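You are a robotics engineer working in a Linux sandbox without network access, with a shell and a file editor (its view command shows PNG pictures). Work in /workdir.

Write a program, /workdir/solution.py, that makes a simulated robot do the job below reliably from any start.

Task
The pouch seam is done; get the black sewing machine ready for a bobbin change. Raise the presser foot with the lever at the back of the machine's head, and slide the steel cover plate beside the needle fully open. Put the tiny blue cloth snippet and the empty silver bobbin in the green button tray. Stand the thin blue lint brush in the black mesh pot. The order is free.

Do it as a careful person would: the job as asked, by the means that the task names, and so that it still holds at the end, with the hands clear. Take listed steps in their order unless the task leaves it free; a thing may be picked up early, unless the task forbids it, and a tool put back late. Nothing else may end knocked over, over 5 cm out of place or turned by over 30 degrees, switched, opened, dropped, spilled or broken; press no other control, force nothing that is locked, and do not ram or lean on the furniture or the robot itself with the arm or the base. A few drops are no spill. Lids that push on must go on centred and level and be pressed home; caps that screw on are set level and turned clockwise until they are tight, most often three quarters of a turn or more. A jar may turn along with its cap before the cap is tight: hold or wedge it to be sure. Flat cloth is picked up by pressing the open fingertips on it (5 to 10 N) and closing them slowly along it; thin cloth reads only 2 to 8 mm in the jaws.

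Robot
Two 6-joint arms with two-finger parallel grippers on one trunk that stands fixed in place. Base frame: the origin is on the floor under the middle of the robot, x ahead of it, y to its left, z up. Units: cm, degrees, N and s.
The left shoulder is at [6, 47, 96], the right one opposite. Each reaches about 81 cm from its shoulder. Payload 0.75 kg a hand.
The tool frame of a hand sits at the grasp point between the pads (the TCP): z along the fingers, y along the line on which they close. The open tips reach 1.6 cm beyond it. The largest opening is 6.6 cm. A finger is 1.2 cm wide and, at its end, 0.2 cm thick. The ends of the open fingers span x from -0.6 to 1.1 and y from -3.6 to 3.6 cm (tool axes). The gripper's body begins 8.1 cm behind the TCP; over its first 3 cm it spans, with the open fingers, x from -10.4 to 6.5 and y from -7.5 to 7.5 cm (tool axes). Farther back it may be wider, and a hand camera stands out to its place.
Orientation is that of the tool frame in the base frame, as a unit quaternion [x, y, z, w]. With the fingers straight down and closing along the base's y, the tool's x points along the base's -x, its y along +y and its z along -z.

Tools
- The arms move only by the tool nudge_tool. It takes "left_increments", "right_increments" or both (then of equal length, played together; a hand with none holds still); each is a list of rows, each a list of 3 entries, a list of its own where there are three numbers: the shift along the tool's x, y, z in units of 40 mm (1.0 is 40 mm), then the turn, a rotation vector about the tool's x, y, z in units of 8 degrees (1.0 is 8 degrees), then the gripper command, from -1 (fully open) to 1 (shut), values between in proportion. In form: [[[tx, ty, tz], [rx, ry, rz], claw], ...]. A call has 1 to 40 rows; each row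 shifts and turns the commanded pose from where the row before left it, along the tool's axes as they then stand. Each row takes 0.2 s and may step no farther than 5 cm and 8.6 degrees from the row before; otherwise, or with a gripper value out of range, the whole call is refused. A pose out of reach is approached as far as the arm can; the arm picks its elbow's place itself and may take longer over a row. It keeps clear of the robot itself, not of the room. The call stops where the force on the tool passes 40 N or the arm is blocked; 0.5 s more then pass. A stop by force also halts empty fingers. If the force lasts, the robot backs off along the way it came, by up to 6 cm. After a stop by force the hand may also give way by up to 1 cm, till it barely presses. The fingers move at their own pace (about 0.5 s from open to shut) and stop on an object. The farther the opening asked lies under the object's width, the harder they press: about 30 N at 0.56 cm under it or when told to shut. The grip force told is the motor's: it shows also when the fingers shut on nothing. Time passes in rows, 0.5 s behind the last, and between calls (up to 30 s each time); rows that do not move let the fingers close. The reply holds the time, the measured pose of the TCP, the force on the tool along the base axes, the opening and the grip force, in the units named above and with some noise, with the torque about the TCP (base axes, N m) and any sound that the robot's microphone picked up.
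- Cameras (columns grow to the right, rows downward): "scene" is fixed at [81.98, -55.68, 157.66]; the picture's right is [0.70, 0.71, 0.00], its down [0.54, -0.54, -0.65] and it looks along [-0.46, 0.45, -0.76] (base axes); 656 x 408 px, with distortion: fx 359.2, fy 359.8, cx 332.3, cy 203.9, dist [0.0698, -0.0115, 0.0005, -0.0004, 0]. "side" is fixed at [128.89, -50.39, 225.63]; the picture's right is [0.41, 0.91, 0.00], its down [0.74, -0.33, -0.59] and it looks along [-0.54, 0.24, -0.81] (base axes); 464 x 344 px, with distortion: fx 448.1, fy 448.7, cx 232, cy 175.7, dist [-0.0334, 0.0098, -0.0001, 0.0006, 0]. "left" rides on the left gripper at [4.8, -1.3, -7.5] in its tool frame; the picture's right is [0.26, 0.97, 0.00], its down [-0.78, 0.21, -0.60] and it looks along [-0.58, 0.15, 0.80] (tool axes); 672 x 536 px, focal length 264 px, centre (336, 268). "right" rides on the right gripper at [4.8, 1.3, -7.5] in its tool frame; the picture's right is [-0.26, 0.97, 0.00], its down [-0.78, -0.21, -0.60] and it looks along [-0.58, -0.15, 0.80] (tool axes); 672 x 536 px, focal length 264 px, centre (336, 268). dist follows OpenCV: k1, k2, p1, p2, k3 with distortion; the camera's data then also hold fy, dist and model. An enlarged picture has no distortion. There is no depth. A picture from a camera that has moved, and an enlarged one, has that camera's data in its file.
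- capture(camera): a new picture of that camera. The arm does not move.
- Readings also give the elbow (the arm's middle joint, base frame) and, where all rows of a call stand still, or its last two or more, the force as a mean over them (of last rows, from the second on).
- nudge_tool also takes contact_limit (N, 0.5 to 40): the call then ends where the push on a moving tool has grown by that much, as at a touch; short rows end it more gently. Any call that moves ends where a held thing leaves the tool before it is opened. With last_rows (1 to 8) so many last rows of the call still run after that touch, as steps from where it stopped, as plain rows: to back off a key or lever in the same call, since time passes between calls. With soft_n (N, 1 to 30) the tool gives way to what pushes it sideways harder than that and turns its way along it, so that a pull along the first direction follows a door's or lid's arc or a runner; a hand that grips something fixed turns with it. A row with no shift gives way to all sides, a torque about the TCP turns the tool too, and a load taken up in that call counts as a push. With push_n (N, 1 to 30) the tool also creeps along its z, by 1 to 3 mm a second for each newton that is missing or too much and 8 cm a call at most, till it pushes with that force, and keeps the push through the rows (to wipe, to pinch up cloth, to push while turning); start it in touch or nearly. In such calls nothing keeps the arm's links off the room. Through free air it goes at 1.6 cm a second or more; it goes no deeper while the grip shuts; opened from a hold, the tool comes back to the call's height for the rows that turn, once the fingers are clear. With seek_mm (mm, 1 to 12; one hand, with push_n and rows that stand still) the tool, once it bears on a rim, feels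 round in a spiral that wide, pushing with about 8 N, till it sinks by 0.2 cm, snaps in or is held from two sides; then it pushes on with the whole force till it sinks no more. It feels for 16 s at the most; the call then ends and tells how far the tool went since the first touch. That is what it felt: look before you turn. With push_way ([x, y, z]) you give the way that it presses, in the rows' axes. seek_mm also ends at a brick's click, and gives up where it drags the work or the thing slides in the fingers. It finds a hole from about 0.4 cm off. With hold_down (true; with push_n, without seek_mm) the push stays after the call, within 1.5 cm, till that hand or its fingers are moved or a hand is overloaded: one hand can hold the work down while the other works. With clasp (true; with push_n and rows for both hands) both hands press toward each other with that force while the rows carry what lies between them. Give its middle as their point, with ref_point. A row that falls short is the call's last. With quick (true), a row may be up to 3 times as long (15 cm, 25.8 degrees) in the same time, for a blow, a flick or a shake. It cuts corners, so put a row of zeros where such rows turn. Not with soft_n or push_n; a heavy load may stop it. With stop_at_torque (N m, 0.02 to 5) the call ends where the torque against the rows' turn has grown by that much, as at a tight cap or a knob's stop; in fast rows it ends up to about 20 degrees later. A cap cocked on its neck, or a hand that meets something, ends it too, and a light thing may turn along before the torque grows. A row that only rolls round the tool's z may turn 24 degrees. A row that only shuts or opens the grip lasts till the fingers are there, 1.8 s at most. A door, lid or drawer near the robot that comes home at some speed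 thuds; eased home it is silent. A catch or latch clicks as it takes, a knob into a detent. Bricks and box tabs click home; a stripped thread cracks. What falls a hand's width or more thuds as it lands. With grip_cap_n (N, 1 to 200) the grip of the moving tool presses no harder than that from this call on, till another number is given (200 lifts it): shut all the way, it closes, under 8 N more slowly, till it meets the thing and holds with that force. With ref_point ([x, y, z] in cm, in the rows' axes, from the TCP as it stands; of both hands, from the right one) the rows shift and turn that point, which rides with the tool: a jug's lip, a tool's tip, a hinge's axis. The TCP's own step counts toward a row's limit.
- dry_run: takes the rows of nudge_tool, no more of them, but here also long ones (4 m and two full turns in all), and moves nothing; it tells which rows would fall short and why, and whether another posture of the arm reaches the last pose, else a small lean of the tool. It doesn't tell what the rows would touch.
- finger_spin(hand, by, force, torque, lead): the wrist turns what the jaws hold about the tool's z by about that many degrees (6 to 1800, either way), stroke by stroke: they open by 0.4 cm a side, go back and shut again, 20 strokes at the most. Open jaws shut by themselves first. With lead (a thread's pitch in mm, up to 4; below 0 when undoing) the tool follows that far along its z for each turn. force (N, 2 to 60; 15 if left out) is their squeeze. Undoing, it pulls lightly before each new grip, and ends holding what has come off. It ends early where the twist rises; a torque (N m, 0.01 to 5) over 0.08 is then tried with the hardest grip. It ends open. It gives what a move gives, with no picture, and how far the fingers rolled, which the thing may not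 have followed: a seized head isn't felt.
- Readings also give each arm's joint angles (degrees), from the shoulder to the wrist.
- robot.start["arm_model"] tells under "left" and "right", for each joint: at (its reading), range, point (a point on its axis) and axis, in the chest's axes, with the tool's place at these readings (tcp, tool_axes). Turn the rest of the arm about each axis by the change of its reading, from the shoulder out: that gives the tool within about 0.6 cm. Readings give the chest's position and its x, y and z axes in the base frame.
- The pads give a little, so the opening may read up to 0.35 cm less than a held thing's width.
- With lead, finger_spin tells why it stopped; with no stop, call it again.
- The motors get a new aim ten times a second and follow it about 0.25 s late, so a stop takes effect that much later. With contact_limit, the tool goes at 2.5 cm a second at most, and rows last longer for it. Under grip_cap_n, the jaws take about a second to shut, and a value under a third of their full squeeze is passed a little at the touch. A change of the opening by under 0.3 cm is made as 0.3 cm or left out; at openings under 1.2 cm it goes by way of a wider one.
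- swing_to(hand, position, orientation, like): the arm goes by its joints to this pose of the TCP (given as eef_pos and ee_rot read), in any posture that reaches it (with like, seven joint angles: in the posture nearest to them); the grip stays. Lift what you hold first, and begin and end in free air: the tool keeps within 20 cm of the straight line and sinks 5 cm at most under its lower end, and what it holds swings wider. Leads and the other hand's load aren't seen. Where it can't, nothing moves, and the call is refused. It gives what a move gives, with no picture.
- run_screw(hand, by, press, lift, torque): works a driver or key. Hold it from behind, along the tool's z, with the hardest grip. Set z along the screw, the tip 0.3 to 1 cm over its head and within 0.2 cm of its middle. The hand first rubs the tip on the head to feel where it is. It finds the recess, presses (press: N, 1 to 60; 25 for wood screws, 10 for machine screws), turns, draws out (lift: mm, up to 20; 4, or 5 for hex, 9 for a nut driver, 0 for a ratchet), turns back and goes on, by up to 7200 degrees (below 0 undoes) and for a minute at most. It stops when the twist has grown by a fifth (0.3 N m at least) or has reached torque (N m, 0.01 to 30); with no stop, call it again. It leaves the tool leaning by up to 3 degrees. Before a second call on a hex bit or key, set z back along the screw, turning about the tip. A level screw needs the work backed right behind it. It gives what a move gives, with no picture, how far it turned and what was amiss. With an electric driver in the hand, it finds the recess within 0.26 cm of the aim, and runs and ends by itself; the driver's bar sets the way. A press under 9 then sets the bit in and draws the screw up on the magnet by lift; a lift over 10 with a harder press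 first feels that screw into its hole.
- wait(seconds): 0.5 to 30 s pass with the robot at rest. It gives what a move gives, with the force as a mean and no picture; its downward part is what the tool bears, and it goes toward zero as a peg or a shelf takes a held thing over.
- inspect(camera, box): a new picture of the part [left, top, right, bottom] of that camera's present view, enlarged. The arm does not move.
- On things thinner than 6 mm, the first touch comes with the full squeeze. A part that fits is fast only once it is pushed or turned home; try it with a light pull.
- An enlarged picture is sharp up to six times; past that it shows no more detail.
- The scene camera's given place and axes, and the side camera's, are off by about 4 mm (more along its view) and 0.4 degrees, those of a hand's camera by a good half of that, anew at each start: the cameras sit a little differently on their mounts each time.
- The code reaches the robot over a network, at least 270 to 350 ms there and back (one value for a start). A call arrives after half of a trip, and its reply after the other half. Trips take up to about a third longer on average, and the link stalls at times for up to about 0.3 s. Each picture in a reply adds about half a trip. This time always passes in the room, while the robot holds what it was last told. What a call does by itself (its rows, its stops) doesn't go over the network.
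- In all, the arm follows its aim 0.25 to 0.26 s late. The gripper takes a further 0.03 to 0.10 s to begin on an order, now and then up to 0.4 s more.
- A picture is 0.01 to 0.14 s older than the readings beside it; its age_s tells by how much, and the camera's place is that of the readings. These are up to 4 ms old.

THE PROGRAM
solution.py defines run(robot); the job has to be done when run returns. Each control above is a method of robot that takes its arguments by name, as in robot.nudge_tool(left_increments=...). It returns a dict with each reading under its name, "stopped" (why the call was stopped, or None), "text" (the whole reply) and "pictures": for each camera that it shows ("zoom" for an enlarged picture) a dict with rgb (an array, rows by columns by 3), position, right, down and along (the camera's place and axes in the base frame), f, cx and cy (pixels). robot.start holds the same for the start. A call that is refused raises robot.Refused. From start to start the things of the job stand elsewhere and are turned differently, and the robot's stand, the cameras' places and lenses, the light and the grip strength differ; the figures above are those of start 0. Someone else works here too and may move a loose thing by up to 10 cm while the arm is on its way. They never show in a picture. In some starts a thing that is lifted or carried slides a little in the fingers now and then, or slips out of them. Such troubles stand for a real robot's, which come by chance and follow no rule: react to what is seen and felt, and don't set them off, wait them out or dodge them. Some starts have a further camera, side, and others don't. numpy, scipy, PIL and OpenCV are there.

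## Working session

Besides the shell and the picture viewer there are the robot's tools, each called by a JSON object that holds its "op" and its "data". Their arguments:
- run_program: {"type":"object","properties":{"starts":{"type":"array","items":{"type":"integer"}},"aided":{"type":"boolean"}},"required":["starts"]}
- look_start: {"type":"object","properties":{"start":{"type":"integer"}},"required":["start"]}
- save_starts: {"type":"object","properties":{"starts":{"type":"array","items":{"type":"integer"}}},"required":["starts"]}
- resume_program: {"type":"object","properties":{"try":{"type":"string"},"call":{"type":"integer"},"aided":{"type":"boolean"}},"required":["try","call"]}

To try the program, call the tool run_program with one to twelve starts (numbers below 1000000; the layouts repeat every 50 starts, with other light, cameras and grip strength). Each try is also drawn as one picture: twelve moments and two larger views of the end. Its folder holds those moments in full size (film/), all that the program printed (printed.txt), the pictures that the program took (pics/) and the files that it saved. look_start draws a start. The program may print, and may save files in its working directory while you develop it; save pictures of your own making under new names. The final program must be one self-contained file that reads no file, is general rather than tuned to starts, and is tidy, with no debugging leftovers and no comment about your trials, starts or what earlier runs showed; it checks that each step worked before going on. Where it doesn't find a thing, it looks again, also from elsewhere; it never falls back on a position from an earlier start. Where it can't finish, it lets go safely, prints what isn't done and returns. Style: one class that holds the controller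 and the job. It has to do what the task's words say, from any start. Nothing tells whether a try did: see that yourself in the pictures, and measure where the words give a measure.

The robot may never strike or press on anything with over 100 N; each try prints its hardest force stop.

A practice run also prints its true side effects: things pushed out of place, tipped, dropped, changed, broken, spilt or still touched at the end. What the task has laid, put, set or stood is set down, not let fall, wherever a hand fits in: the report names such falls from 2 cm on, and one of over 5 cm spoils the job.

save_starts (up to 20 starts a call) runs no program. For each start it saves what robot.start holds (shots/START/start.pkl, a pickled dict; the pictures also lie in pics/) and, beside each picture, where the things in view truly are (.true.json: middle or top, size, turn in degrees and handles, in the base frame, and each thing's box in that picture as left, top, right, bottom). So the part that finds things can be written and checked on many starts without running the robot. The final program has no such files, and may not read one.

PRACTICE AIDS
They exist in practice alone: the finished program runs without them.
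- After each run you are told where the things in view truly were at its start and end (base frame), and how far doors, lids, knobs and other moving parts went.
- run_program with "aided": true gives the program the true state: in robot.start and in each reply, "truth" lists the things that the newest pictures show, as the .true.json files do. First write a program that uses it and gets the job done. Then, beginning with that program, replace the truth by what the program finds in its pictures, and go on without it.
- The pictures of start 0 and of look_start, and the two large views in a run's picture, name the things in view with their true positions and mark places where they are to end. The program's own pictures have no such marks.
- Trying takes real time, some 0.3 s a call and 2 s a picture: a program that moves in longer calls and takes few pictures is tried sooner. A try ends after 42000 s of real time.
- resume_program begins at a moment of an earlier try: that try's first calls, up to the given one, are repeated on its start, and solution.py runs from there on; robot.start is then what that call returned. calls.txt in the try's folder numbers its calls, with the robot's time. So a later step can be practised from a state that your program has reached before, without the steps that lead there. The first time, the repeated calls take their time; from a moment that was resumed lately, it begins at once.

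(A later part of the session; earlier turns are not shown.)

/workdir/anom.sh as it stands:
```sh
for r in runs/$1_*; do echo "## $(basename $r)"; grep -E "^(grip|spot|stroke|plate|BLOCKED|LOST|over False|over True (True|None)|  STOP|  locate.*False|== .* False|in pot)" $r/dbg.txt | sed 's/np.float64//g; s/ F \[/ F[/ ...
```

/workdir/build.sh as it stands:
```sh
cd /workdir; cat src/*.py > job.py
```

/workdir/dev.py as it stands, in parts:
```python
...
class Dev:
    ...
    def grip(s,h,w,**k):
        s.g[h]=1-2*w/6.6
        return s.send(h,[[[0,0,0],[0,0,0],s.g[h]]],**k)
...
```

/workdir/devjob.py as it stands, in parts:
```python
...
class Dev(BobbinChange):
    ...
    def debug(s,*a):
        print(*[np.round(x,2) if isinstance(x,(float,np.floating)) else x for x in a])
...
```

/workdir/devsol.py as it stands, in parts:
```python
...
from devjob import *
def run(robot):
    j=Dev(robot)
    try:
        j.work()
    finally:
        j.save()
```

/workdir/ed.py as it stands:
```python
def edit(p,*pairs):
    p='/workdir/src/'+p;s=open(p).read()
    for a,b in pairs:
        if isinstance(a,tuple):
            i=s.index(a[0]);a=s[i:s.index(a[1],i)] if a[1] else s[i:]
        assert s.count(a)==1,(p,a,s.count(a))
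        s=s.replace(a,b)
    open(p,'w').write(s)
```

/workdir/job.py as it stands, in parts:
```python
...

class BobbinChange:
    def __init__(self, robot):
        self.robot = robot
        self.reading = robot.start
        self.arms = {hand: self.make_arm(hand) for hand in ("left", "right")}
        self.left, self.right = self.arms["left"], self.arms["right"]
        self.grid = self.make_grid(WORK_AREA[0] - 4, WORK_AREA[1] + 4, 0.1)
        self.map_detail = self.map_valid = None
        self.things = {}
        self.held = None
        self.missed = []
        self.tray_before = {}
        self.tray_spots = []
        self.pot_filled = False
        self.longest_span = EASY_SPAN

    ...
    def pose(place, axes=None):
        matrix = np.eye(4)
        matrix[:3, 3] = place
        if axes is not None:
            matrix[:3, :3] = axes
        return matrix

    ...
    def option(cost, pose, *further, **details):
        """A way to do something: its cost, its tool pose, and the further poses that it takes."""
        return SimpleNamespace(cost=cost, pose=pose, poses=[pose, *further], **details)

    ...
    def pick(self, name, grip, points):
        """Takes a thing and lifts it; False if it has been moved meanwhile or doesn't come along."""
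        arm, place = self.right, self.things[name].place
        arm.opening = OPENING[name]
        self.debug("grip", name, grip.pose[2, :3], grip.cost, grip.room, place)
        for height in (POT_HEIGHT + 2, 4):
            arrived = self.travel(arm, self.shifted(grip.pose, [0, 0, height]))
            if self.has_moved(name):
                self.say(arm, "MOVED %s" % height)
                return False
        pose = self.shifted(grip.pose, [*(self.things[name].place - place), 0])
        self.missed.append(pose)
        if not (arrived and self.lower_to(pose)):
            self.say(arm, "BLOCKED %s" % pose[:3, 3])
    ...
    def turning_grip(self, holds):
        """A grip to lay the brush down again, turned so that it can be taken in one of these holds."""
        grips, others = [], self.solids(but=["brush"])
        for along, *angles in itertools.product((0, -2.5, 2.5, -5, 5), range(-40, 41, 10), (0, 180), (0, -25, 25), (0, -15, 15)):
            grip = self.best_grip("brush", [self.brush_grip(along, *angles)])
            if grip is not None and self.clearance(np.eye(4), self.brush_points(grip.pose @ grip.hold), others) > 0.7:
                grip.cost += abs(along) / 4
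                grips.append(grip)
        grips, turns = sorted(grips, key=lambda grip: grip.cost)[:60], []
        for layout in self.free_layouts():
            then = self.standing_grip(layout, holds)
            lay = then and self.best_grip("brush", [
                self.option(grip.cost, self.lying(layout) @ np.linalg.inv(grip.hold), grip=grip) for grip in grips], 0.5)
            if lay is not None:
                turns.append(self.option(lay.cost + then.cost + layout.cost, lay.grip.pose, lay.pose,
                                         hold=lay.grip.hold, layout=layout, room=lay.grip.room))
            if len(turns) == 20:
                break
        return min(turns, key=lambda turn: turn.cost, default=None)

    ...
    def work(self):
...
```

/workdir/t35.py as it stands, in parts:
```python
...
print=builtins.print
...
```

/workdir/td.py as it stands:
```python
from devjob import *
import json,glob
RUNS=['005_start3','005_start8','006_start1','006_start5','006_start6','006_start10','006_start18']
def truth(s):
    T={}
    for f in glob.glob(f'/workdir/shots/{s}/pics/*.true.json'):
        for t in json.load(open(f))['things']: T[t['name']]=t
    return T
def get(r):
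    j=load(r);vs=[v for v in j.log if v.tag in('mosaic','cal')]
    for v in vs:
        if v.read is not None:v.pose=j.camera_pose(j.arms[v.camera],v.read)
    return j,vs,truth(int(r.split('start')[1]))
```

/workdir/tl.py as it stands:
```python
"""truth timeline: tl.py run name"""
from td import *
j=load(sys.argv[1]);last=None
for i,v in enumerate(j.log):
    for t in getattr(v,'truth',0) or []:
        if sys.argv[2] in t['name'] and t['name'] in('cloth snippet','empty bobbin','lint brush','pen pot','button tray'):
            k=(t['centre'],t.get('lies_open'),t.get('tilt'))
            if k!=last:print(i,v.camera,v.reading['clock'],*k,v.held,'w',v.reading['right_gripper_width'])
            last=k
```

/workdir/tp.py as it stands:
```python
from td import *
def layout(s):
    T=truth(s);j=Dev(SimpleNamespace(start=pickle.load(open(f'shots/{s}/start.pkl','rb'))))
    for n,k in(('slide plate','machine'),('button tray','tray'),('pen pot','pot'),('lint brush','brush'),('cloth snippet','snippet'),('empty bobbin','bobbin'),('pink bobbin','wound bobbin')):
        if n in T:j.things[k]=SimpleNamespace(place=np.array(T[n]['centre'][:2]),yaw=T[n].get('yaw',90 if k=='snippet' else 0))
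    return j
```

{"op": "run_program", "data": {"starts": [218,203,53,64,103,114], "aided": true}}

```text
start 218: the program ran to its end; ended at 403 s after 196 calls; force stops 0; side effects: none; picture: runs/032_start218/film.png
truly, at the start (base frame, cm): presser foot lever middle [39.9, 20.3, 83.9], turned to -0.0 degrees (shut 0.0, open 80.0); slide plate middle [45.0, 15.6, 75.9], slid to 0.0 (shut 0.0, open 5.2); cloth snippet middle [42.2, -2.8, 76.0], its own corners [[42.8, -3.7, 75.8], [42.5, -1.6, 75.8], [41.7, -1.5, 76.0], [41.8, -4.0, 76.2]], 100% lying open; button tray middle [61.4, -7.9, 77.1], turned -19.0 degrees; empty bobbin middle [59.2, -16.8, 76.4], turned -17.0 degrees; lint brush middle [37.3, -11.7, 76.2], turned 36.0 degrees; pen pot middle [56.7, -25.7, 80.7], turned -79.0 degrees; foot pressure screw middle [43.2, 20.4, 95.6], turned to 0.0 degrees (shut -180.0, open 180.0); thread take-up lever middle [45.0, 18.7, 92.0], slid to -0.0 (shut -3.5, open 1.2); thread tension dial middle [43.1, 17.8, 86.1], turned to 0.0 degrees (shut -120.0, open 120.0); needle bar middle [44.6, 20.1, 86.5], slid to 0.77 (shut -0.3, open 2.9); presser foot middle [43.4, 20.0, 81.6], slid to -0.0 (shut 0.0, open 1.0); navy thread spool middle [45.0, 41.8, 96.8], turned 90.0 degrees; table leaf middle [47.9, -15.1, 74.9], turned to -0.0 degrees (shut 0.0, open 119.0); pink bobbin middle [39.0, -28.4, 76.4], turned 90.0 degrees; bobbin winder lever middle [41.8, 46.2, 95.4], turned to 0.0 degrees (shut 0.0, open 50.0)
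truly, at the end (base frame, cm): presser foot lever middle [38.0, 20.3, 88.2], turned to 80.0 degrees (shut 0.0, open 80.0); slide plate middle [45.0, 10.5, 75.9], slid to 5.18 (shut 0.0, open 5.2); cloth snippet middle [61.6, -7.1, 76.9], its own corners [[62.0, -6.9, 77.0], [61.7, -6.5, 76.7], [60.8, -6.7, 76.6], [61.6, -7.5, 76.2]], 54% lying open; button tray middle [61.4, -7.9, 77.1], turned -19.0 degrees; empty bobbin middle [60.8, -9.0, 77.1], turned 40.0 degrees; lint brush middle [56.9, -24.7, 82.6], turned 85.0 degrees; pen pot middle [56.9, -25.7, 80.7], turned -80.0 degrees; hand crank middle [45.0, 59.8, 95.6], turned to -0.0 degrees (shut 0.0, open 360.0); pink bobbin middle [39.0, -28.4, 76.4], turned 90.0 degrees; bobbin winder lever middle [41.8, 46.2, 95.4], turned to 0.0 degrees (shut 0.0, open 50.0)
truly, parts that move: presser foot lever turns from 0 (shut) to 80 (open) degrees: -0 at the start, -0 to 80 on the way, 80 at the end; slide plate slides from 0 (shut) to 52 (open) mm: 0 at the start, 0 to 52 on the way, 51.8 at the end; foot pressure screw turns from -180 (shut) to 180 (open) degrees: 0 at the start, 0 to 0 on the way, 0 at the end; thread take-up lever slides from -35 (shut) to 12 (open) mm: -0 at the start, -0 to -0 on the way, -0 at the end; thread tension dial turns from -120 (shut) to 120 (open) degrees: 0 at the start, 0 to 0 on the way, 0 at the end; needle bar slides from -3 (shut) to 29 (open) mm: 7.7 at the start, 7.7 to 7.7 on the way, 7.7 at the end; presser foot slides from 0 (shut) to 10 (open) mm: -0 at the start, -0 to 8.3 on the way, 8.3 at the end; table leaf turns from 0 (shut) to 119 (open) degrees: -0 at the start, -0 to -0 on the way, -0 at the end
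All done.

start 203: the program ran to its end; ended at 403 s after 195 calls; force stops 0; side effects: none; picture: runs/032_start203/film.png
truly, at the start (base frame, cm): presser foot lever middle [34.9, 25.3, 83.9], turned to -0.0 degrees (shut 0.0, open 80.0); slide plate middle [40.0, 20.6, 75.9], slid to 0.0 (shut 0.0, open 5.2); cloth snippet middle [37.2, 2.2, 76.0], its own corners [[37.8, 1.3, 75.8], [37.5, 3.4, 75.8], [36.7, 3.5, 76.0], [36.8, 1.0, 76.2]], 100% lying open; button tray middle [44.3, 0.8, 77.1], turned 179.0 degrees; empty bobbin middle [58.3, -16.8, 76.4], turned -66.0 degrees; lint brush middle [39.8, -12.2, 76.2], turned 167.0 degrees; pen pot middle [43.0, -23.3, 80.7], turned -52.0 degrees; foot pressure screw middle [38.2, 25.4, 95.6], turned to 0.0 degrees (shut -180.0, open 180.0); thread take-up lever middle [40.0, 23.7, 92.0], slid to -0.0 (shut -3.5, open 1.2); thread tension dial middle [38.1, 22.8, 86.1], turned to 0.0 degrees (shut -120.0, open 120.0); needle bar middle [39.6, 25.1, 86.5], slid to 0.77 (shut -0.3, open 2.9); presser foot middle [38.4, 25.0, 81.6], slid to -0.0 (shut 0.0, open 1.0); navy thread spool middle [40.0, 46.8, 96.8], turned 90.0 degrees; pink bobbin middle [28.2, -20.0, 76.4], turned 90.0 degrees; button middle [41.2, -1.7, 76.4], turned 110.0 degrees; button middle [42.7, 1.3, 76.4], turned -1.0 degrees
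truly, at the end (base frame, cm): presser foot lever middle [33.0, 25.3, 88.2], turned to 80.0 degrees (shut 0.0, open 80.0); slide plate middle [40.0, 15.4, 75.9], slid to 5.2 (shut 0.0, open 5.2); cloth snippet middle [43.1, 0.7, 77.0], its own corners [[42.6, 0.8, 76.7], [42.7, 0.6, 77.0], [43.4, 0.3, 76.6], [43.7, 1.2, 76.6]], 52% lying open; button tray middle [44.3, 0.8, 77.1], turned 179.0 degrees; empty bobbin middle [44.2, 2.7, 77.1], turned -8.0 degrees; lint brush middle [43.2, -23.8, 83.7], turned 84.0 degrees; pen pot middle [43.0, -23.3, 80.7], turned -52.0 degrees; hand crank middle [40.0, 64.8, 95.6], turned to -0.0 degrees (shut 0.0, open 360.0); bobbin winder lever middle [36.8, 51.2, 95.4], turned to 0.0 degrees (shut 0.0, open 50.0); hand wheel middle [40.0, 56.9, 90.3], turned to -0.0 degrees (shut 0.0, open 360.0); winder spindle middle [41.2, 50.8, 95.0], turned to 0.0 degrees (shut 0.0, open 360.0); navy thread spool middle [40.0, 46.8, 96.8], turned 90.0 degrees; pink thread spool middle [29.5, 88.0, 77.9], turned 90.0 degrees; black thread spool middle [27.9, 97.4, 77.9], turned 90.0 degrees; white thread spool middle [32.2, 94.4, 77.9], turned 90.0 degrees
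truly, parts that move: presser foot lever turns from 0 (shut) to 80 (open) degrees: -0 at the start, -0 to 80 on the way, 80 at the end; slide plate slides from 0 (shut) to 52 (open) mm: 0 at the start, 0 to 52 on the way, 52 at the end; foot pressure screw turns from -180 (shut) to 180 (open) degrees: 0 at the start, 0 to 0 on the way, 0 at the end; thread take-up lever slides from -35 (shut) to 12 (open) mm: -0 at the start, -0 to -0 on the way, -0 at the end; thread tension dial turns from -120 (shut) to 120 (open) degrees: 0 at the start, 0 to 0 on the way, 0 at the end; needle bar slides from -3 (shut) to 29 (open) mm: 7.7 at the start, 7.7 to 7.7 on the way, 7.7 at the end; presser foot slides from 0 (shut) to 10 (open) mm: -0 at the start, -0 to 8.3 on the way, 8.3 at the end; hand crank turns from 0 (shut) to 360 (open) degrees: -0 at the start, -0 to -0 on the way, -0 at the end
All done.

start 53: the program ran to its end; ended at 422 s after 203 calls; force stops 0; side effects: none; picture: runs/032_start53/film.png
truly, at the start (base frame, cm): presser foot lever middle [34.9, 25.3, 83.9], turned to -0.0 degrees (shut 0.0, open 80.0); slide plate middle [40.0, 20.6, 75.9], slid to 0.0 (shut 0.0, open 5.2); cloth snippet middle [37.2, 2.1, 76.0], its own corners [[37.8, 1.3, 75.8], [37.5, 3.4, 75.8], [36.7, 3.5, 76.0], [36.8, 1.0, 76.2]], 100% lying open; button tray middle [44.3, 0.8, 77.1], turned 179.0 degrees; empty bobbin middle [58.3, -16.8, 76.4], turned -66.0 degrees; lint brush middle [39.8, -12.2, 76.2], turned 167.0 degrees; pen pot middle [43.0, -23.3, 80.7], turned -52.0 degrees; foot pressure screw middle [38.2, 25.4, 95.6], turned to 0.0 degrees (shut -180.0, open 180.0); thread take-up lever middle [40.0, 23.7, 92.0], slid to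 -0.0 (shut -3.5, open 1.2); needle bar middle [39.6, 25.1, 86.5], slid to 0.77 (shut -0.3, open 2.9); thread tension dial middle [38.1, 22.8, 86.1], turned to 0.0 degrees (shut -120.0, open 120.0); presser foot middle [38.4, 25.0, 81.6], slid to -0.0 (shut 0.0, open 1.0); navy thread spool middle [40.0, 46.8, 96.8], turned 90.0 degrees; winder spindle middle [41.2, 50.8, 95.0], turned to 0.0 degrees (shut 0.0, open 360.0); bobbin winder lever middle [36.9, 51.2, 95.4], turned to 0.0 degrees (shut 0.0, open 50.0); button middle [41.2, -1.7, 76.4], turned 110.0 degrees
truly, at the end (base frame, cm): presser foot lever middle [33.0, 25.3, 88.2], turned to 80.0 degrees (shut 0.0, open 80.0); slide plate middle [40.0, 15.4, 75.9], slid to 5.2 (shut 0.0, open 5.2); cloth snippet middle [44.3, 1.5, 77.0], its own corners [[43.7, 1.2, 77.0], [44.3, 0.9, 77.1], [45.0, 1.0, 76.6], [43.9, 2.1, 76.4]], 81% lying open; button tray middle [44.3, 0.8, 77.1], turned 179.0 degrees; empty bobbin middle [44.0, 2.9, 77.1], turned -38.0 degrees; lint brush middle [43.4, -23.3, 83.7], turned 123.0 degrees; pen pot middle [43.0, -23.3, 80.7], turned -52.0 degrees; hand crank middle [40.0, 64.8, 95.6], turned to -0.0 degrees (shut 0.0, open 360.0); bobbin winder lever middle [36.9, 51.2, 95.4], turned to 0.0 degrees (shut 0.0, open 50.0); hand wheel middle [40.0, 56.9, 90.3], turned to -0.0 degrees (shut 0.0, open 360.0); winder spindle middle [41.2, 50.8, 95.0], turned to 0.0 degrees (shut 0.0, open 360.0); navy thread spool middle [40.0, 46.8, 96.8], turned 90.0 degrees; pink thread spool middle [29.5, 88.0, 77.9], turned 90.0 degrees
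truly, parts that move: presser foot lever turns from 0 (shut) to 80 (open) degrees: -0 at the start, -0 to 80 on the way, 80 at the end; slide plate slides from 0 (shut) to 52 (open) mm: 0 at the start, 0 to 52 on the way, 52 at the end; foot pressure screw turns from -180 (shut) to 180 (open) degrees: 0 at the start, 0 to 0 on the way, 0 at the end; thread take-up lever slides from -35 (shut) to 12 (open) mm: -0 at the start, -0 to -0 on the way, -0 at the end; needle bar slides from -3 (shut) to 29 (open) mm: 7.7 at the start, 7.7 to 7.7 on the way, 7.7 at the end; thread tension dial turns from -120 (shut) to 120 (open) degrees: 0 at the start, 0 to 0 on the way, 0 at the end; presser foot slides from 0 (shut) to 10 (open) mm: -0 at the start, -0 to 8.3 on the way, 8.3 at the end; winder spindle turns from 0 (shut) to 360 (open) degrees: 0 at the start, 0 to 0 on the way, 0 at the end
All done.

start 64: the program ran to its end; ended at 577 s after 280 calls; force stops 0; side effects: none; picture: runs/032_start64/film.png
truly, at the start (base frame, cm): presser foot lever middle [34.9, 20.3, 83.9], turned to -0.0 degrees (shut 0.0, open 80.0); slide plate middle [40.0, 15.6, 75.9], slid to 0.0 (shut 0.0, open 5.2); cloth snippet middle [37.2, -2.8, 76.0], its own corners [[37.8, -3.7, 75.8], [37.5, -1.6, 75.8], [36.7, -1.5, 76.0], [36.8, -4.0, 76.2]], 100% lying open; button tray middle [44.8, 1.0, 77.1], turned 68.0 degrees; empty bobbin middle [58.4, -19.8, 76.4], turned 159.0 degrees; lint brush middle [44.6, -16.5, 76.2], turned -20.0 degrees; pen pot middle [50.4, -27.5, 80.7], turned 99.0 degrees; foot pressure screw middle [38.2, 20.4, 95.6], turned to 0.0 degrees (shut -180.0, open 180.0); thread take-up lever middle [40.0, 18.7, 92.0], slid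 to -0.0 (shut -3.5, open 1.2); thread tension dial middle [38.1, 17.8, 86.1], turned to 0.0 degrees (shut -120.0, open 120.0); needle bar middle [39.6, 20.1, 86.5], slid to 0.77 (shut -0.3, open 2.9); presser foot middle [38.4, 20.0, 81.6], slid to -0.0 (shut 0.0, open 1.0); navy thread spool middle [40.0, 41.8, 96.8], turned 90.0 degrees; button middle [43.6, 4.8, 76.4], turned -1.0 degrees; button middle [42.7, 1.4, 76.4], turned -38.0 degrees; bobbin winder lever middle [36.8, 46.2, 95.4], turned to 0.0 degrees (shut 0.0, open 50.0)
truly, at the end (base frame, cm): presser foot lever middle [33.0, 20.3, 88.2], turned to 80.0 degrees (shut 0.0, open 80.0); slide plate middle [40.0, 10.4, 75.9], slid to 5.2 (shut 0.0, open 5.2); cloth snippet middle [44.0, 0.4, 76.6], its own corners [[43.2, -0.1, 76.8], [44.4, 1.7, 76.5], [45.2, 1.4, 76.6], [43.9, -0.8, 76.2]], 100% lying open; button tray middle [45.3, 0.6, 77.1], turned 73.0 degrees; empty bobbin middle [46.0, 2.5, 77.1], turned -142.0 degrees; lint brush middle [51.1, -28.3, 82.6], turned -45.0 degrees; pen pot middle [50.4, -27.5, 80.7], turned 99.0 degrees; hand crank middle [40.0, 59.8, 95.6], turned to -0.0 degrees (shut 0.0, open 360.0); bobbin winder lever middle [36.8, 46.2, 95.4], turned to 0.0 degrees (shut 0.0, open 50.0); pink thread spool middle [29.5, 83.0, 77.9], turned 90.0 degrees; pink bobbin middle [34.0, -30.0, 76.4], turned 90.0 degrees; hand wheel middle [40.0, 51.9, 90.3], turned to -0.0 degrees (shut 0.0, open 360.0); winder spindle middle [41.2, 45.8, 95.0], turned to 0.0 degrees (shut 0.0, open 360.0); black thread spool middle [27.9, 92.4, 77.9], turned 90.0 degrees; navy thread spool middle [40.0, 41.8, 96.8], turned 90.0 degrees; white thread spool middle [32.2, 89.4, 77.9], turned 90.0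 degrees
truly, parts that move: presser foot lever turns from 0 (shut) to 80 (open) degrees: -0 at the start, -0 to 80 on the way, 80 at the end; slide plate slides from 0 (shut) to 52 (open) mm: 0 at the start, 0 to 52 on the way, 52 at the end; foot pressure screw turns from -180 (shut) to 180 (open) degrees: 0 at the start, 0 to 0 on the way, 0 at the end; thread take-up lever slides from -35 (shut) to 12 (open) mm: -0 at the start, -0 to -0 on the way, -0 at the end; thread tension dial turns from -120 (shut) to 120 (open) degrees: 0 at the start, 0 to 0 on the way, 0 at the end; needle bar slides from -3 (shut) to 29 (open) mm: 7.7 at the start, 7.7 to 7.7 on the way, 7.7 at the end; presser foot slides from 0 (shut) to 10 (open) mm: -0 at the start, -0 to 8.3 on the way, 8.3 at the end; bobbin winder lever turns from 0 (shut) to 50 (open) degrees: 0 at the start, 0 to 0 on the way, 0 at the end
All done.

start 103: the program ran to its end; ended at 407 s after 198 calls; force stops 0; side effects: none; picture: runs/032_start103/film.png
truly, at the start (base frame, cm): presser foot lever middle [34.9, 25.3, 83.9], turned to -0.0 degrees (shut 0.0, open 80.0); slide plate middle [40.0, 20.6, 75.9], slid to 0.0 (shut 0.0, open 5.2); cloth snippet middle [37.2, 2.1, 76.0], its own corners [[37.8, 1.3, 75.8], [37.5, 3.4, 75.8], [36.7, 3.5, 76.0], [36.8, 1.0, 76.2]], 100% lying open; button tray middle [44.3, 0.8, 77.1], turned 179.0 degrees; empty bobbin middle [58.3, -16.8, 76.4], turned -66.0 degrees; lint brush middle [39.8, -12.2, 76.2], turned 167.0 degrees; pen pot middle [43.0, -23.3, 80.7], turned -52.0 degrees; foot pressure screw middle [38.2, 25.4, 95.6], turned to 0.0 degrees (shut -180.0, open 180.0); thread take-up lever middle [40.0, 23.7,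 92.0], slid to -0.0 (shut -3.5, open 1.2); thread tension dial middle [38.1, 22.8, 86.1], turned to 0.0 degrees (shut -120.0, open 120.0); needle bar middle [39.6, 25.1, 86.5], slid to 0.77 (shut -0.3, open 2.9); presser foot middle [38.4, 25.0, 81.6], slid to -0.0 (shut 0.0, open 1.0); pink bobbin middle [28.2, -20.0, 76.4], turned 90.0 degrees; button middle [41.2, -1.7, 76.4], turned 110.0 degrees; button middle [42.7, 1.3, 76.4], turned -1.0 degrees; table leaf middle [42.9, -10.1, 74.9], turned to -0.0 degrees (shut 0.0, open 119.0)
truly, at the end (base frame, cm): presser foot lever middle [33.0, 25.3, 88.2], turned to 80.0 degrees (shut 0.0, open 80.0); slide plate middle [40.0, 15.4, 75.9], slid to 5.2 (shut 0.0, open 5.2); cloth snippet middle [44.3, 1.9, 77.0], its own corners [[43.9, 1.6, 76.6], [44.2, 1.3, 76.9], [45.0, 1.5, 76.8], [44.4, 2.6, 76.5]], 65% lying open; button tray middle [44.3, 0.8, 77.1], turned 179.0 degrees; empty bobbin middle [43.8, 3.0, 77.1], turned -6.0 degrees; lint brush middle [43.3, -23.6, 83.7], turned 40.0 degrees; pen pot middle [43.0, -23.3, 80.7], turned -52.0 degrees; hand crank middle [40.0, 64.8, 95.6], turned to -0.0 degrees (shut 0.0, open 360.0); bobbin winder lever middle [36.9, 51.2, 95.4], turned to 0.0 degrees (shut 0.0, open 50.0); hand wheel middle [40.0, 56.9, 90.3], turned to -0.0 degrees (shut 0.0, open 360.0); winder spindle middle [41.2, 50.8, 95.0], turned to 0.0 degrees (shut 0.0, open 360.0); navy thread spool middle [40.0, 46.8, 96.8], turned 90.0 degrees; pink thread spool middle [29.5, 88.0, 77.9], turned 90.0 degrees; black thread spool middle [27.9, 97.4, 77.9], turned 90.0 degrees; white thread spool middle [32.2, 94.4, 77.9], turned 90.0 degrees; pink bobbin middle [28.2, -20.0, 76.4], turned 90.0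 degrees
truly, parts that move: presser foot lever turns from 0 (shut) to 80 (open) degrees: -0 at the start, -0 to 80 on the way, 80 at the end; slide plate slides from 0 (shut) to 52 (open) mm: 0 at the start, 0 to 52 on the way, 52 at the end; foot pressure screw turns from -180 (shut) to 180 (open) degrees: 0 at the start, 0 to 0 on the way, 0 at the end; thread take-up lever slides from -35 (shut) to 12 (open) mm: -0 at the start, -0 to -0 on the way, -0 at the end; thread tension dial turns from -120 (shut) to 120 (open) degrees: 0 at the start, 0 to 0 on the way, 0 at the end; needle bar slides from -3 (shut) to 29 (open) mm: 7.7 at the start, 7.7 to 7.7 on the way, 7.7 at the end; presser foot slides from 0 (shut) to 10 (open) mm: -0 at the start, -0 to 8.3 on the way, 8.3 at the end; table leaf turns from 0 (shut) to 119 (open) degrees: -0 at the start, -0 to -0 on the way, -0 at the end
All done.

start 114: the program ran to its end; ended at 479 s after 233 calls; force stops 0; side effects: none; picture: runs/032_start114/film.png
truly, at the start (base frame, cm): presser foot lever middle [34.9, 20.3, 83.9], turned to -0.0 degrees (shut 0.0, open 80.0); slide plate middle [40.0, 15.6, 75.9], slid to 0.0 (shut 0.0, open 5.2); cloth snippet middle [37.2, -2.9, 76.0], its own corners [[37.8, -3.7, 75.8], [37.5, -1.6, 75.8], [36.7, -1.5, 76.0], [36.8, -4.0, 76.2]], 100% lying open; button tray middle [44.8, 1.0, 77.1], turned 68.0 degrees; empty bobbin middle [58.4, -19.8, 76.4], turned 159.0 degrees; lint brush middle [44.6, -16.5, 76.2], turned -20.0 degrees; pen pot middle [50.4, -27.5, 80.7], turned 99.0 degrees; foot pressure screw middle [38.2, 20.4, 95.6], turned to 0.0 degrees (shut -180.0, open 180.0); thread take-up lever middle [40.0, 18.7, 92.0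], slid to -0.0 (shut -3.5, open 1.2); thread tension dial middle [38.1, 17.8, 86.1], turned to 0.0 degrees (shut -120.0, open 120.0); needle bar middle [39.6, 20.1, 86.5], slid to 0.77 (shut -0.3, open 2.9); presser foot middle [38.4, 20.0, 81.6], slid to -0.0 (shut 0.0, open 1.0); navy thread spool middle [40.0, 41.8, 96.8], turned 90.0 degrees; button middle [41.2, -0.6, 76.4], turned -75.0 degrees; button middle [43.6, 4.8, 76.4], turned -1.0 degrees; button middle [42.7, 1.4, 76.4], turned -38.0 degrees
truly, at the end (base frame, cm): presser foot lever middle [33.0, 20.3, 88.2], turned to 80.0 degrees (shut 0.0, open 80.0); slide plate middle [40.0, 10.4, 75.9], slid to 5.2 (shut 0.0, open 5.2); cloth snippet middle [44.6, 1.4, 76.8], its own corners [[44.7, 1.7, 76.3], [45.1, 1.5, 76.6], [45.0, 1.8, 77.4], [43.8, 1.7, 77.0]], 61% lying open; button tray middle [45.0, 0.7, 77.1], turned 70.0 degrees; empty bobbin middle [43.3, -0.9, 77.1], turned -144.0 degrees; lint brush middle [51.1, -28.3, 82.6], turned -43.0 degrees; pen pot middle [50.4, -27.5, 80.7], turned 99.0 degrees; hand crank middle [40.0, 59.8, 95.6], turned to -0.0 degrees (shut 0.0, open 360.0); bobbin winder lever middle [36.9, 46.2, 95.4], turned to 0.0 degrees (shut 0.0, open 50.0); pink thread spool middle [29.5, 83.0, 77.9], turned 90.0 degrees; hand wheel middle [40.0, 51.9, 90.3], turned to -0.0 degrees (shut 0.0, open 360.0); pink bobbin middle [34.0, -30.0, 76.4], turned 90.0 degrees; winder spindle middle [41.2, 45.8, 95.0], turned to 0.0 degrees (shut 0.0, open 360.0); navy thread spool middle [40.0, 41.8, 96.8], turned 90.0 degrees; black thread spool middle [27.9, 92.4, 77.9], turned 90.0 degrees; white thread spool middle [32.2, 89.4, 77.9], turned 90.0 degrees
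truly, parts that move: presser foot lever turns from 0 (shut) to 80 (open) degrees: -0 at the start, -0 to 80 on the way, 80 at the end; slide plate slides from 0 (shut) to 52 (open) mm: 0 at the start, 0 to 52 on the way, 52 at the end; foot pressure screw turns from -180 (shut) to 180 (open) degrees: 0 at the start, 0 to 0 on the way, 0 at the end; thread take-up lever slides from -35 (shut) to 12 (open) mm: -0 at the start, -0 to -0 on the way, -0 at the end; thread tension dial turns from -120 (shut) to 120 (open) degrees: 0 at the start, 0 to 0 on the way, 0 at the end; needle bar slides from -3 (shut) to 29 (open) mm: 7.7 at the start, 7.7 to 7.7 on the way, 7.7 at the end; presser foot slides from 0 (shut) to 10 (open) mm: -0 at the start, -0 to 8.3 on the way, 8.3 at the end; hand crank turns from 0 (shut) to 360 (open) degrees: -0 at the start, -0 to -0 on the way, -0 at the end
All done.
```

```bash
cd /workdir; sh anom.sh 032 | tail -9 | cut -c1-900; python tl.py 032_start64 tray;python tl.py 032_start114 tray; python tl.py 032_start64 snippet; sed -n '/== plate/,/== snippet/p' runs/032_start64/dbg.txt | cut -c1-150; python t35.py
```

```text
stroke left 3.81 3.4 12|plate 2.21 3.45|stroke left 1.26 2.75 12|plate 2.53 5.3|grip snippet [ 0.42  0.   -0.91] 4.75 0.61 [37.21 -2.34]|spot tray 1.5 1.72 [44.59  1.31]|grip bobbin [-0.17  0.   -0.98] 2.98 1.13 [ 58.3 -19.3]|spot tray 3.28 1.04 [44.86  1.24]|grip brush [-0.  0. -1.] 1.2 2.66 [ 44.47 -15.92]|grip brush [-0.17  0.   -0.98] 0.9 2.99 [ 42.73 -14.69]|spot pot 0.67 1.91 [ 51.  -27.2]|in pot [(1.0), (1.0)] 1.0|
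## 032_start203
stroke left 1.28 6.2 12|plate 2.56 5.05|grip snippet [ 0.42  0.   -0.91] 2.17 0.77 [37.33  1.86]|spot tray 1.45 1.42 [44.36  0.52]|grip bobbin [-0.5   0.   -0.87] 0.37 2.45 [ 58.3 -17. ]|spot tray 2.56 1.25 [44.24  0.41]|grip brush [-0.34  0.   -0.94] 0.68 3.38 [ 39.84 -12.47]|spot pot 0.14 1.98 [ 43.2 -23.6]|in pot [(1.0), (1.0)] 1.0|
## 032_start218
stroke left 2.64 6.2 12|plate 2.28 5.05|grip snippet [-0.34  0.   -0.94] 0.49 2.26 [43.04 -3.14]|spot tray 3.83 1.22 [61.89 -8.  ]|grip bobbin [-0.57  0.   -0.82] 5.13 0.22 [ 59.8 -17.2]|spot tray 5.57 0.79 [61.88 -8.41]|grip brush [ 0.17  0.   -0.98] 1.77 3.79 [ 38.06 -11.88]|spot pot 0.79 1.97 [ 58.  -26.5]|in pot [(1.0), (1.0)] 1.0|
## 032_start53
stroke left 1.29 6.2 12|plate 2.5 5.15|grip snippet [ 0.42  0.   -0.91] 2.21 0.78 [37.27  2.46]|grip snippet [ 0.42  0.   -0.91] 2.2 0.78 [37.24  2.46]|spot tray 1.59 1.42 [44.29  1.22]|grip bobbin [-0.5   0.   -0.87] 0.35 2.06 [ 58.2 -16.6]|spot tray 2.56 1.34 [44.25  1.07]|grip brush [-0.34 -0.   -0.94] 0.67 3.38 [ 39.8 -11.9]|spot pot 0.13 1.98 [ 43.1 -23.1]|in pot [(1.0), (1.0)] 1.0|
## 032_start64
stroke left 3.78 3.4 12|plate 2.15 3.35|stroke left 1.68 2.85 12|plate 2.45 5.15|grip snippet [ 0.42  0.   -0.91] 4.3 0.72 [37.77 -2.64]|grip snippet [-0.34  0.   -0.94] 6.15 0.84 [37.98 -3.25]|spot tray 1.5 1.75 [45.34  0.93]|grip bobbin [-0.17  0.   -0.98] 3.02 1.19 [ 58.9 -19.6]|grip bobbin [-0.5   0.   -0.87] 0.35 2.22 [ 55.5 -11.4]|spot tray 2.56 1.74 [45.84  0.78]|grip brush [-0.  0. -1.] 1.2 2.55 [ 45.09 -16.24]|  locate right 19 False 0.33 moved [0. 0. 0.] 0.0|grip brush [-0.17 -0.   -0.98] 0.9 3.12 [ 43.32 -14.88]|spot pot 0.67 1.91 [ 51.5 -27.5]|in pot [(1.0), (1.0)] 1.0|
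0 scene 11.3 [44.8, 1.0, 77.1] None 0 None w 6.6
16 left 255.5 [44.8, 0.8, 77.1] None 0 None w 6.6
24 right 328.1 [44.9, 0.8, 77.1] None 0 None w 6.6
31 scene 363.4 [45.3, 0.6, 77.1] None 0 snippet w 0.18
0 scene 11.7 [44.8, 1.0, 77.1] None 0 None w 6.6
16 left 237.8 [44.8, 0.8, 77.1] None 0 None w 6.6
24 scene 302.4 [45.0, 0.7, 77.1] None 0 snippet w 0.16
0 scene 11.3 [37.2, -2.8, 76.0] 1.0 None None w 6.6
23 right 302.8 [37.3, -2.8, 75.9] 1.0 None None w 2.2
24 right 328.1 [37.4, -3.5, 76.1] 1.0 None None w 6.6
30 right 351.5 [37.4, -2.7, 76.1] 1.0 None None w 2.2
31 scene 363.4 [44.7, 0.4, 81.3] 0.68 None snippet w 0.18
32 right 363.4 [44.7, 0.3, 81.3] 0.68 None snippet w 0.18
33 scene 369.6 [44.7, 0.3, 77.3] 0.65 None snippet w 0.18
35 right 383.4 [44.0, 0.4, 76.6] 1.0 None None w 6.58
== plate True 255.5
grip snippet [ 0.42  0.   -0.91] 4.3 0.72 [37.77 -2.64]
at [37.35 -2.73 77.46] t 300.9 p [37.37 -2.63 77.53] F [0.0, 0.8, 6.4] w 2.2 0.0 q [  58.   40.   90.  -25.   33. -130.] 
press miss [ 0.04  0.02 -0.  ] t 302.8 p [37.44 -2.57 77.49] F [-7.6, -10.0, 12.3] w 2.2 0.0 q [  58.   40.   90.  -25.   32. -129.] 
shut t 307.1 p [37.58 -2.62 77.55] F [-4.3, -6.7, 9.1] w 0.02 13.8 q [  58.   40.   90.  -25.   33. -130.] 
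excess [-0.24  0.05 -0.35  1.03  0.35 -0.73]
eased t 308.4 p [37.61 -2.57 77.55] F [3.2, 8.1, 9.7] w 0.0 13.6 q [  58.   40.   90.  -26.   32. -129.] 
grip snippet [-0.34  0.   -0.94] 6.15 0.84 [37.98 -3.25]
at [38.19 -3.13 77.65] t 349.6 p [38.24 -2.96 77.74] F [9.6, 15.5, -3.0] w 2.2 0.0 q [55. 41. 87. -9. 35. 23.] 
press miss [-0.04 -0.03  0.  ] t 351.5 p [38.35 -2.68 77.75] F [2.9, 3.0, 6.2] w 2.2 0.2 q [55. 41. 88. -9. 34. 23.] 
shut t 355.2 p [38.73 -2.87 77.73] F [-3.8, -8.8, 9.0] w 0.18 5.2 q [ 54.  41.  88. -10.  34.  23.] 
lifted t 357.1 p [37.35 -3.45 77.9 ] F [0.6, 1.2, -8.5] w 0.18 5.2 q [55. 40. 87. -8. 38. 23.] 
spot tray 1.5 1.75 [45.34  0.93]
over True False t 363.4 p [45.45  0.69 83.01] F [4.5, 2.5, 5.1] w 0.18 5.3 q [ 45.  44.  72.  23.  39. -43.] 
down t 369.6 p [45.4   0.65 78.89] F [-3.0, -4.9, 2.8] w 0.18 4.8 q [ 45.  48.  72.  25.  35. -46.] 
excess [ 0.    0.25 -0.39 -0.26 -0.65  0.37]
eased t 373.2 p [45.36  0.59 78.8 ] F [6.7, 6.4, -0.8] w 0.18 4.8 q [ 45.  48.  72.  24.  35. -46.] 
== snippet True 383.4
50
plate none [] stretched [] tight []
plate2 none [] stretched [] tight []
look tray none [] stretched [] tight []
look snippet none [] stretched [] tight []
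look bobbin none [] stretched [] tight []
look pot none [] stretched [] tight []
look brush none [] stretched [] tight []
snippet none [] stretched [] tight []
sspot none [] stretched [] tight []
bobbin none [] stretched [] tight []
bspot none [] stretched [] tight []
brush none [] stretched [] tight []
turn 0
```

```bash
cd /workdir && cat > /tmp/e5.py <<'E'
import sys;sys.path.insert(0,'/workdir')
from ed import edit
edit('f_job.py',
('''        self.debug("grip", name, grip.pose[2, :3], grip.cost, grip.room, place)
''','''        self.debug("grip", name, grip.pose[2, :3], grip.cost, getattr(grip, "room", None), place)
'''),
('''                turns.append(self.option(lay.cost + then.cost + layout.cost, lay.grip.pose, lay.pose,
                                         hold=lay.grip.hold, layout=layout, room=lay.grip.room))
''','''                turns.append(self.option(lay.cost + then.cost + layout.cost, lay.grip.pose, lay.pose,
                                         hold=lay.grip.hold, layout=layout))
'''))
E
python /tmp/e5.py; cat > final.sh <<'E'
cd /workdir; sh build.sh
grep -vE '^\s*self\.(debug|say)\(' job.py | cat -s > /tmp/f.py
python - <<'P'
import re
s=open('/tmp/f.py').read().replace('\n\nclass BobbinChange','\n\n\nclass BobbinChange')
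s=s.rstrip('\n')+'\n\n\ndef run(robot):\n    BobbinChange(robot).work()\n'
open('/workdir/final.py','w').write(s)
compile(s,'final.py','exec')
names=re.findall(r'def (\w+)',s)+re.findall(r'\b([A-Z][A-Z_]{2,})\b',s)
print('unused',sorted({n for n in names if len(re.findall(r'\b'+n+r'\b',s))<2}-{'__init__','run'}))
print('long',[(i+1,len(l)) for i,l in enumerate(s.split('\n')) if len(l)>126],len(s.split('\n')))
P
E
sh final.sh; python -m pyflakes final.py 2>&1 | head; grep -nE "debug|say|truth|open\(" final.py; python t35.py
```

```text
unused ['CHAIN_APPROX_NONE', 'INTER_NEAREST', 'MORPH_CLOSE', 'MORPH_ELLIPSE', 'MORPH_OPEN', 'RETR_EXTERNAL', 'TM_CCORR_NORMED', 'WARP_INVERSE_MAP']
long [(649, 127), (781, 127), (936, 129), (1216, 127), (1457, 129)] 1543
python3.13: No module named pyflakes
53
plate none [] stretched [] tight []
plate2 none [] stretched [] tight []
look tray none [] stretched [] tight []
look snippet none [] stretched [] tight []
look bobbin none [] stretched [] tight []
look pot none [] stretched [] tight []
look brush none [] stretched [] tight []
snippet none [] stretched [] tight []
sspot none [] stretched [] tight []
bobbin none [] stretched [] tight []
bspot none [] stretched [] tight []
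brush none [] stretched [] tight []
turn 2
```

```bash
cd /workdir; pgrep -af t35; python t35.py; ls; cat final.sh; wc -l final.py
```

```text
143
plate none [] stretched [] tight []
plate2 none [] stretched [] tight []
look tray none [] stretched [] tight []
look snippet none [] stretched [] tight []
look bobbin none [] stretched [] tight []
look pot none [] stretched [] tight []
look brush none [] stretched [] tight []
snippet none [] stretched [] tight []
sspot none [] stretched [] tight []
bobbin none [] stretched [] tight []
bspot none [] stretched [] tight []
brush none [] stretched [] tight []
turn 9
__pycache__
anom.sh
build.sh
camerr.py
dev.py
devjob.py
devsol.py
ed.py
final.py
final.sh
job.py
mont.py
pics
rect.py
reg.py
runs
shots
show.py
solution.py
src
start0
summ.py
t1.py
t10.py
t11.py
t12.py
t13.py
t14.py
t15.py
t16.py
t17.py
t18.py
t19.py
t2.py
t20.py
t21.py
t22.py
t23.py
t24.py
t25.py
t26.py
t27.py
t28.py
t29.py
t3.py
t30.py
t31.py
t32.py
t33.py
t34.py
t35.py
t4.py
t5.py
t6.py
t7.py
t8.py
t9.py
td.py
tf.py
tl.py
tp.py
v
cd /workdir; sh build.sh
grep -vE '^\s*self\.(debug|say)\(' job.py | cat -s > /tmp/f.py
python - <<'P'
import re
s=open('/tmp/f.py').read().replace('\n\nclass BobbinChange','\n\n\nclass BobbinChange')
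s=s.rstrip('\n')+'\n\n\ndef run(robot):\n    BobbinChange(robot).work()\n'
open('/workdir/final.py','w').write(s)
compile(s,'final.py','exec')
names=re.findall(r'def (\w+)',s)+re.findall(r'\b([A-Z][A-Z_]{2,})\b',s)
print('unused',sorted({n for n in names if len(re.findall(r'\b'+n+r'\b',s))<2}-{'__init__','run'}))
print('long',[(i+1,len(l)) for i,l in enumerate(s.split('\n')) if len(l)>126],len(s.split('\n')))
P
1542 final.py
```

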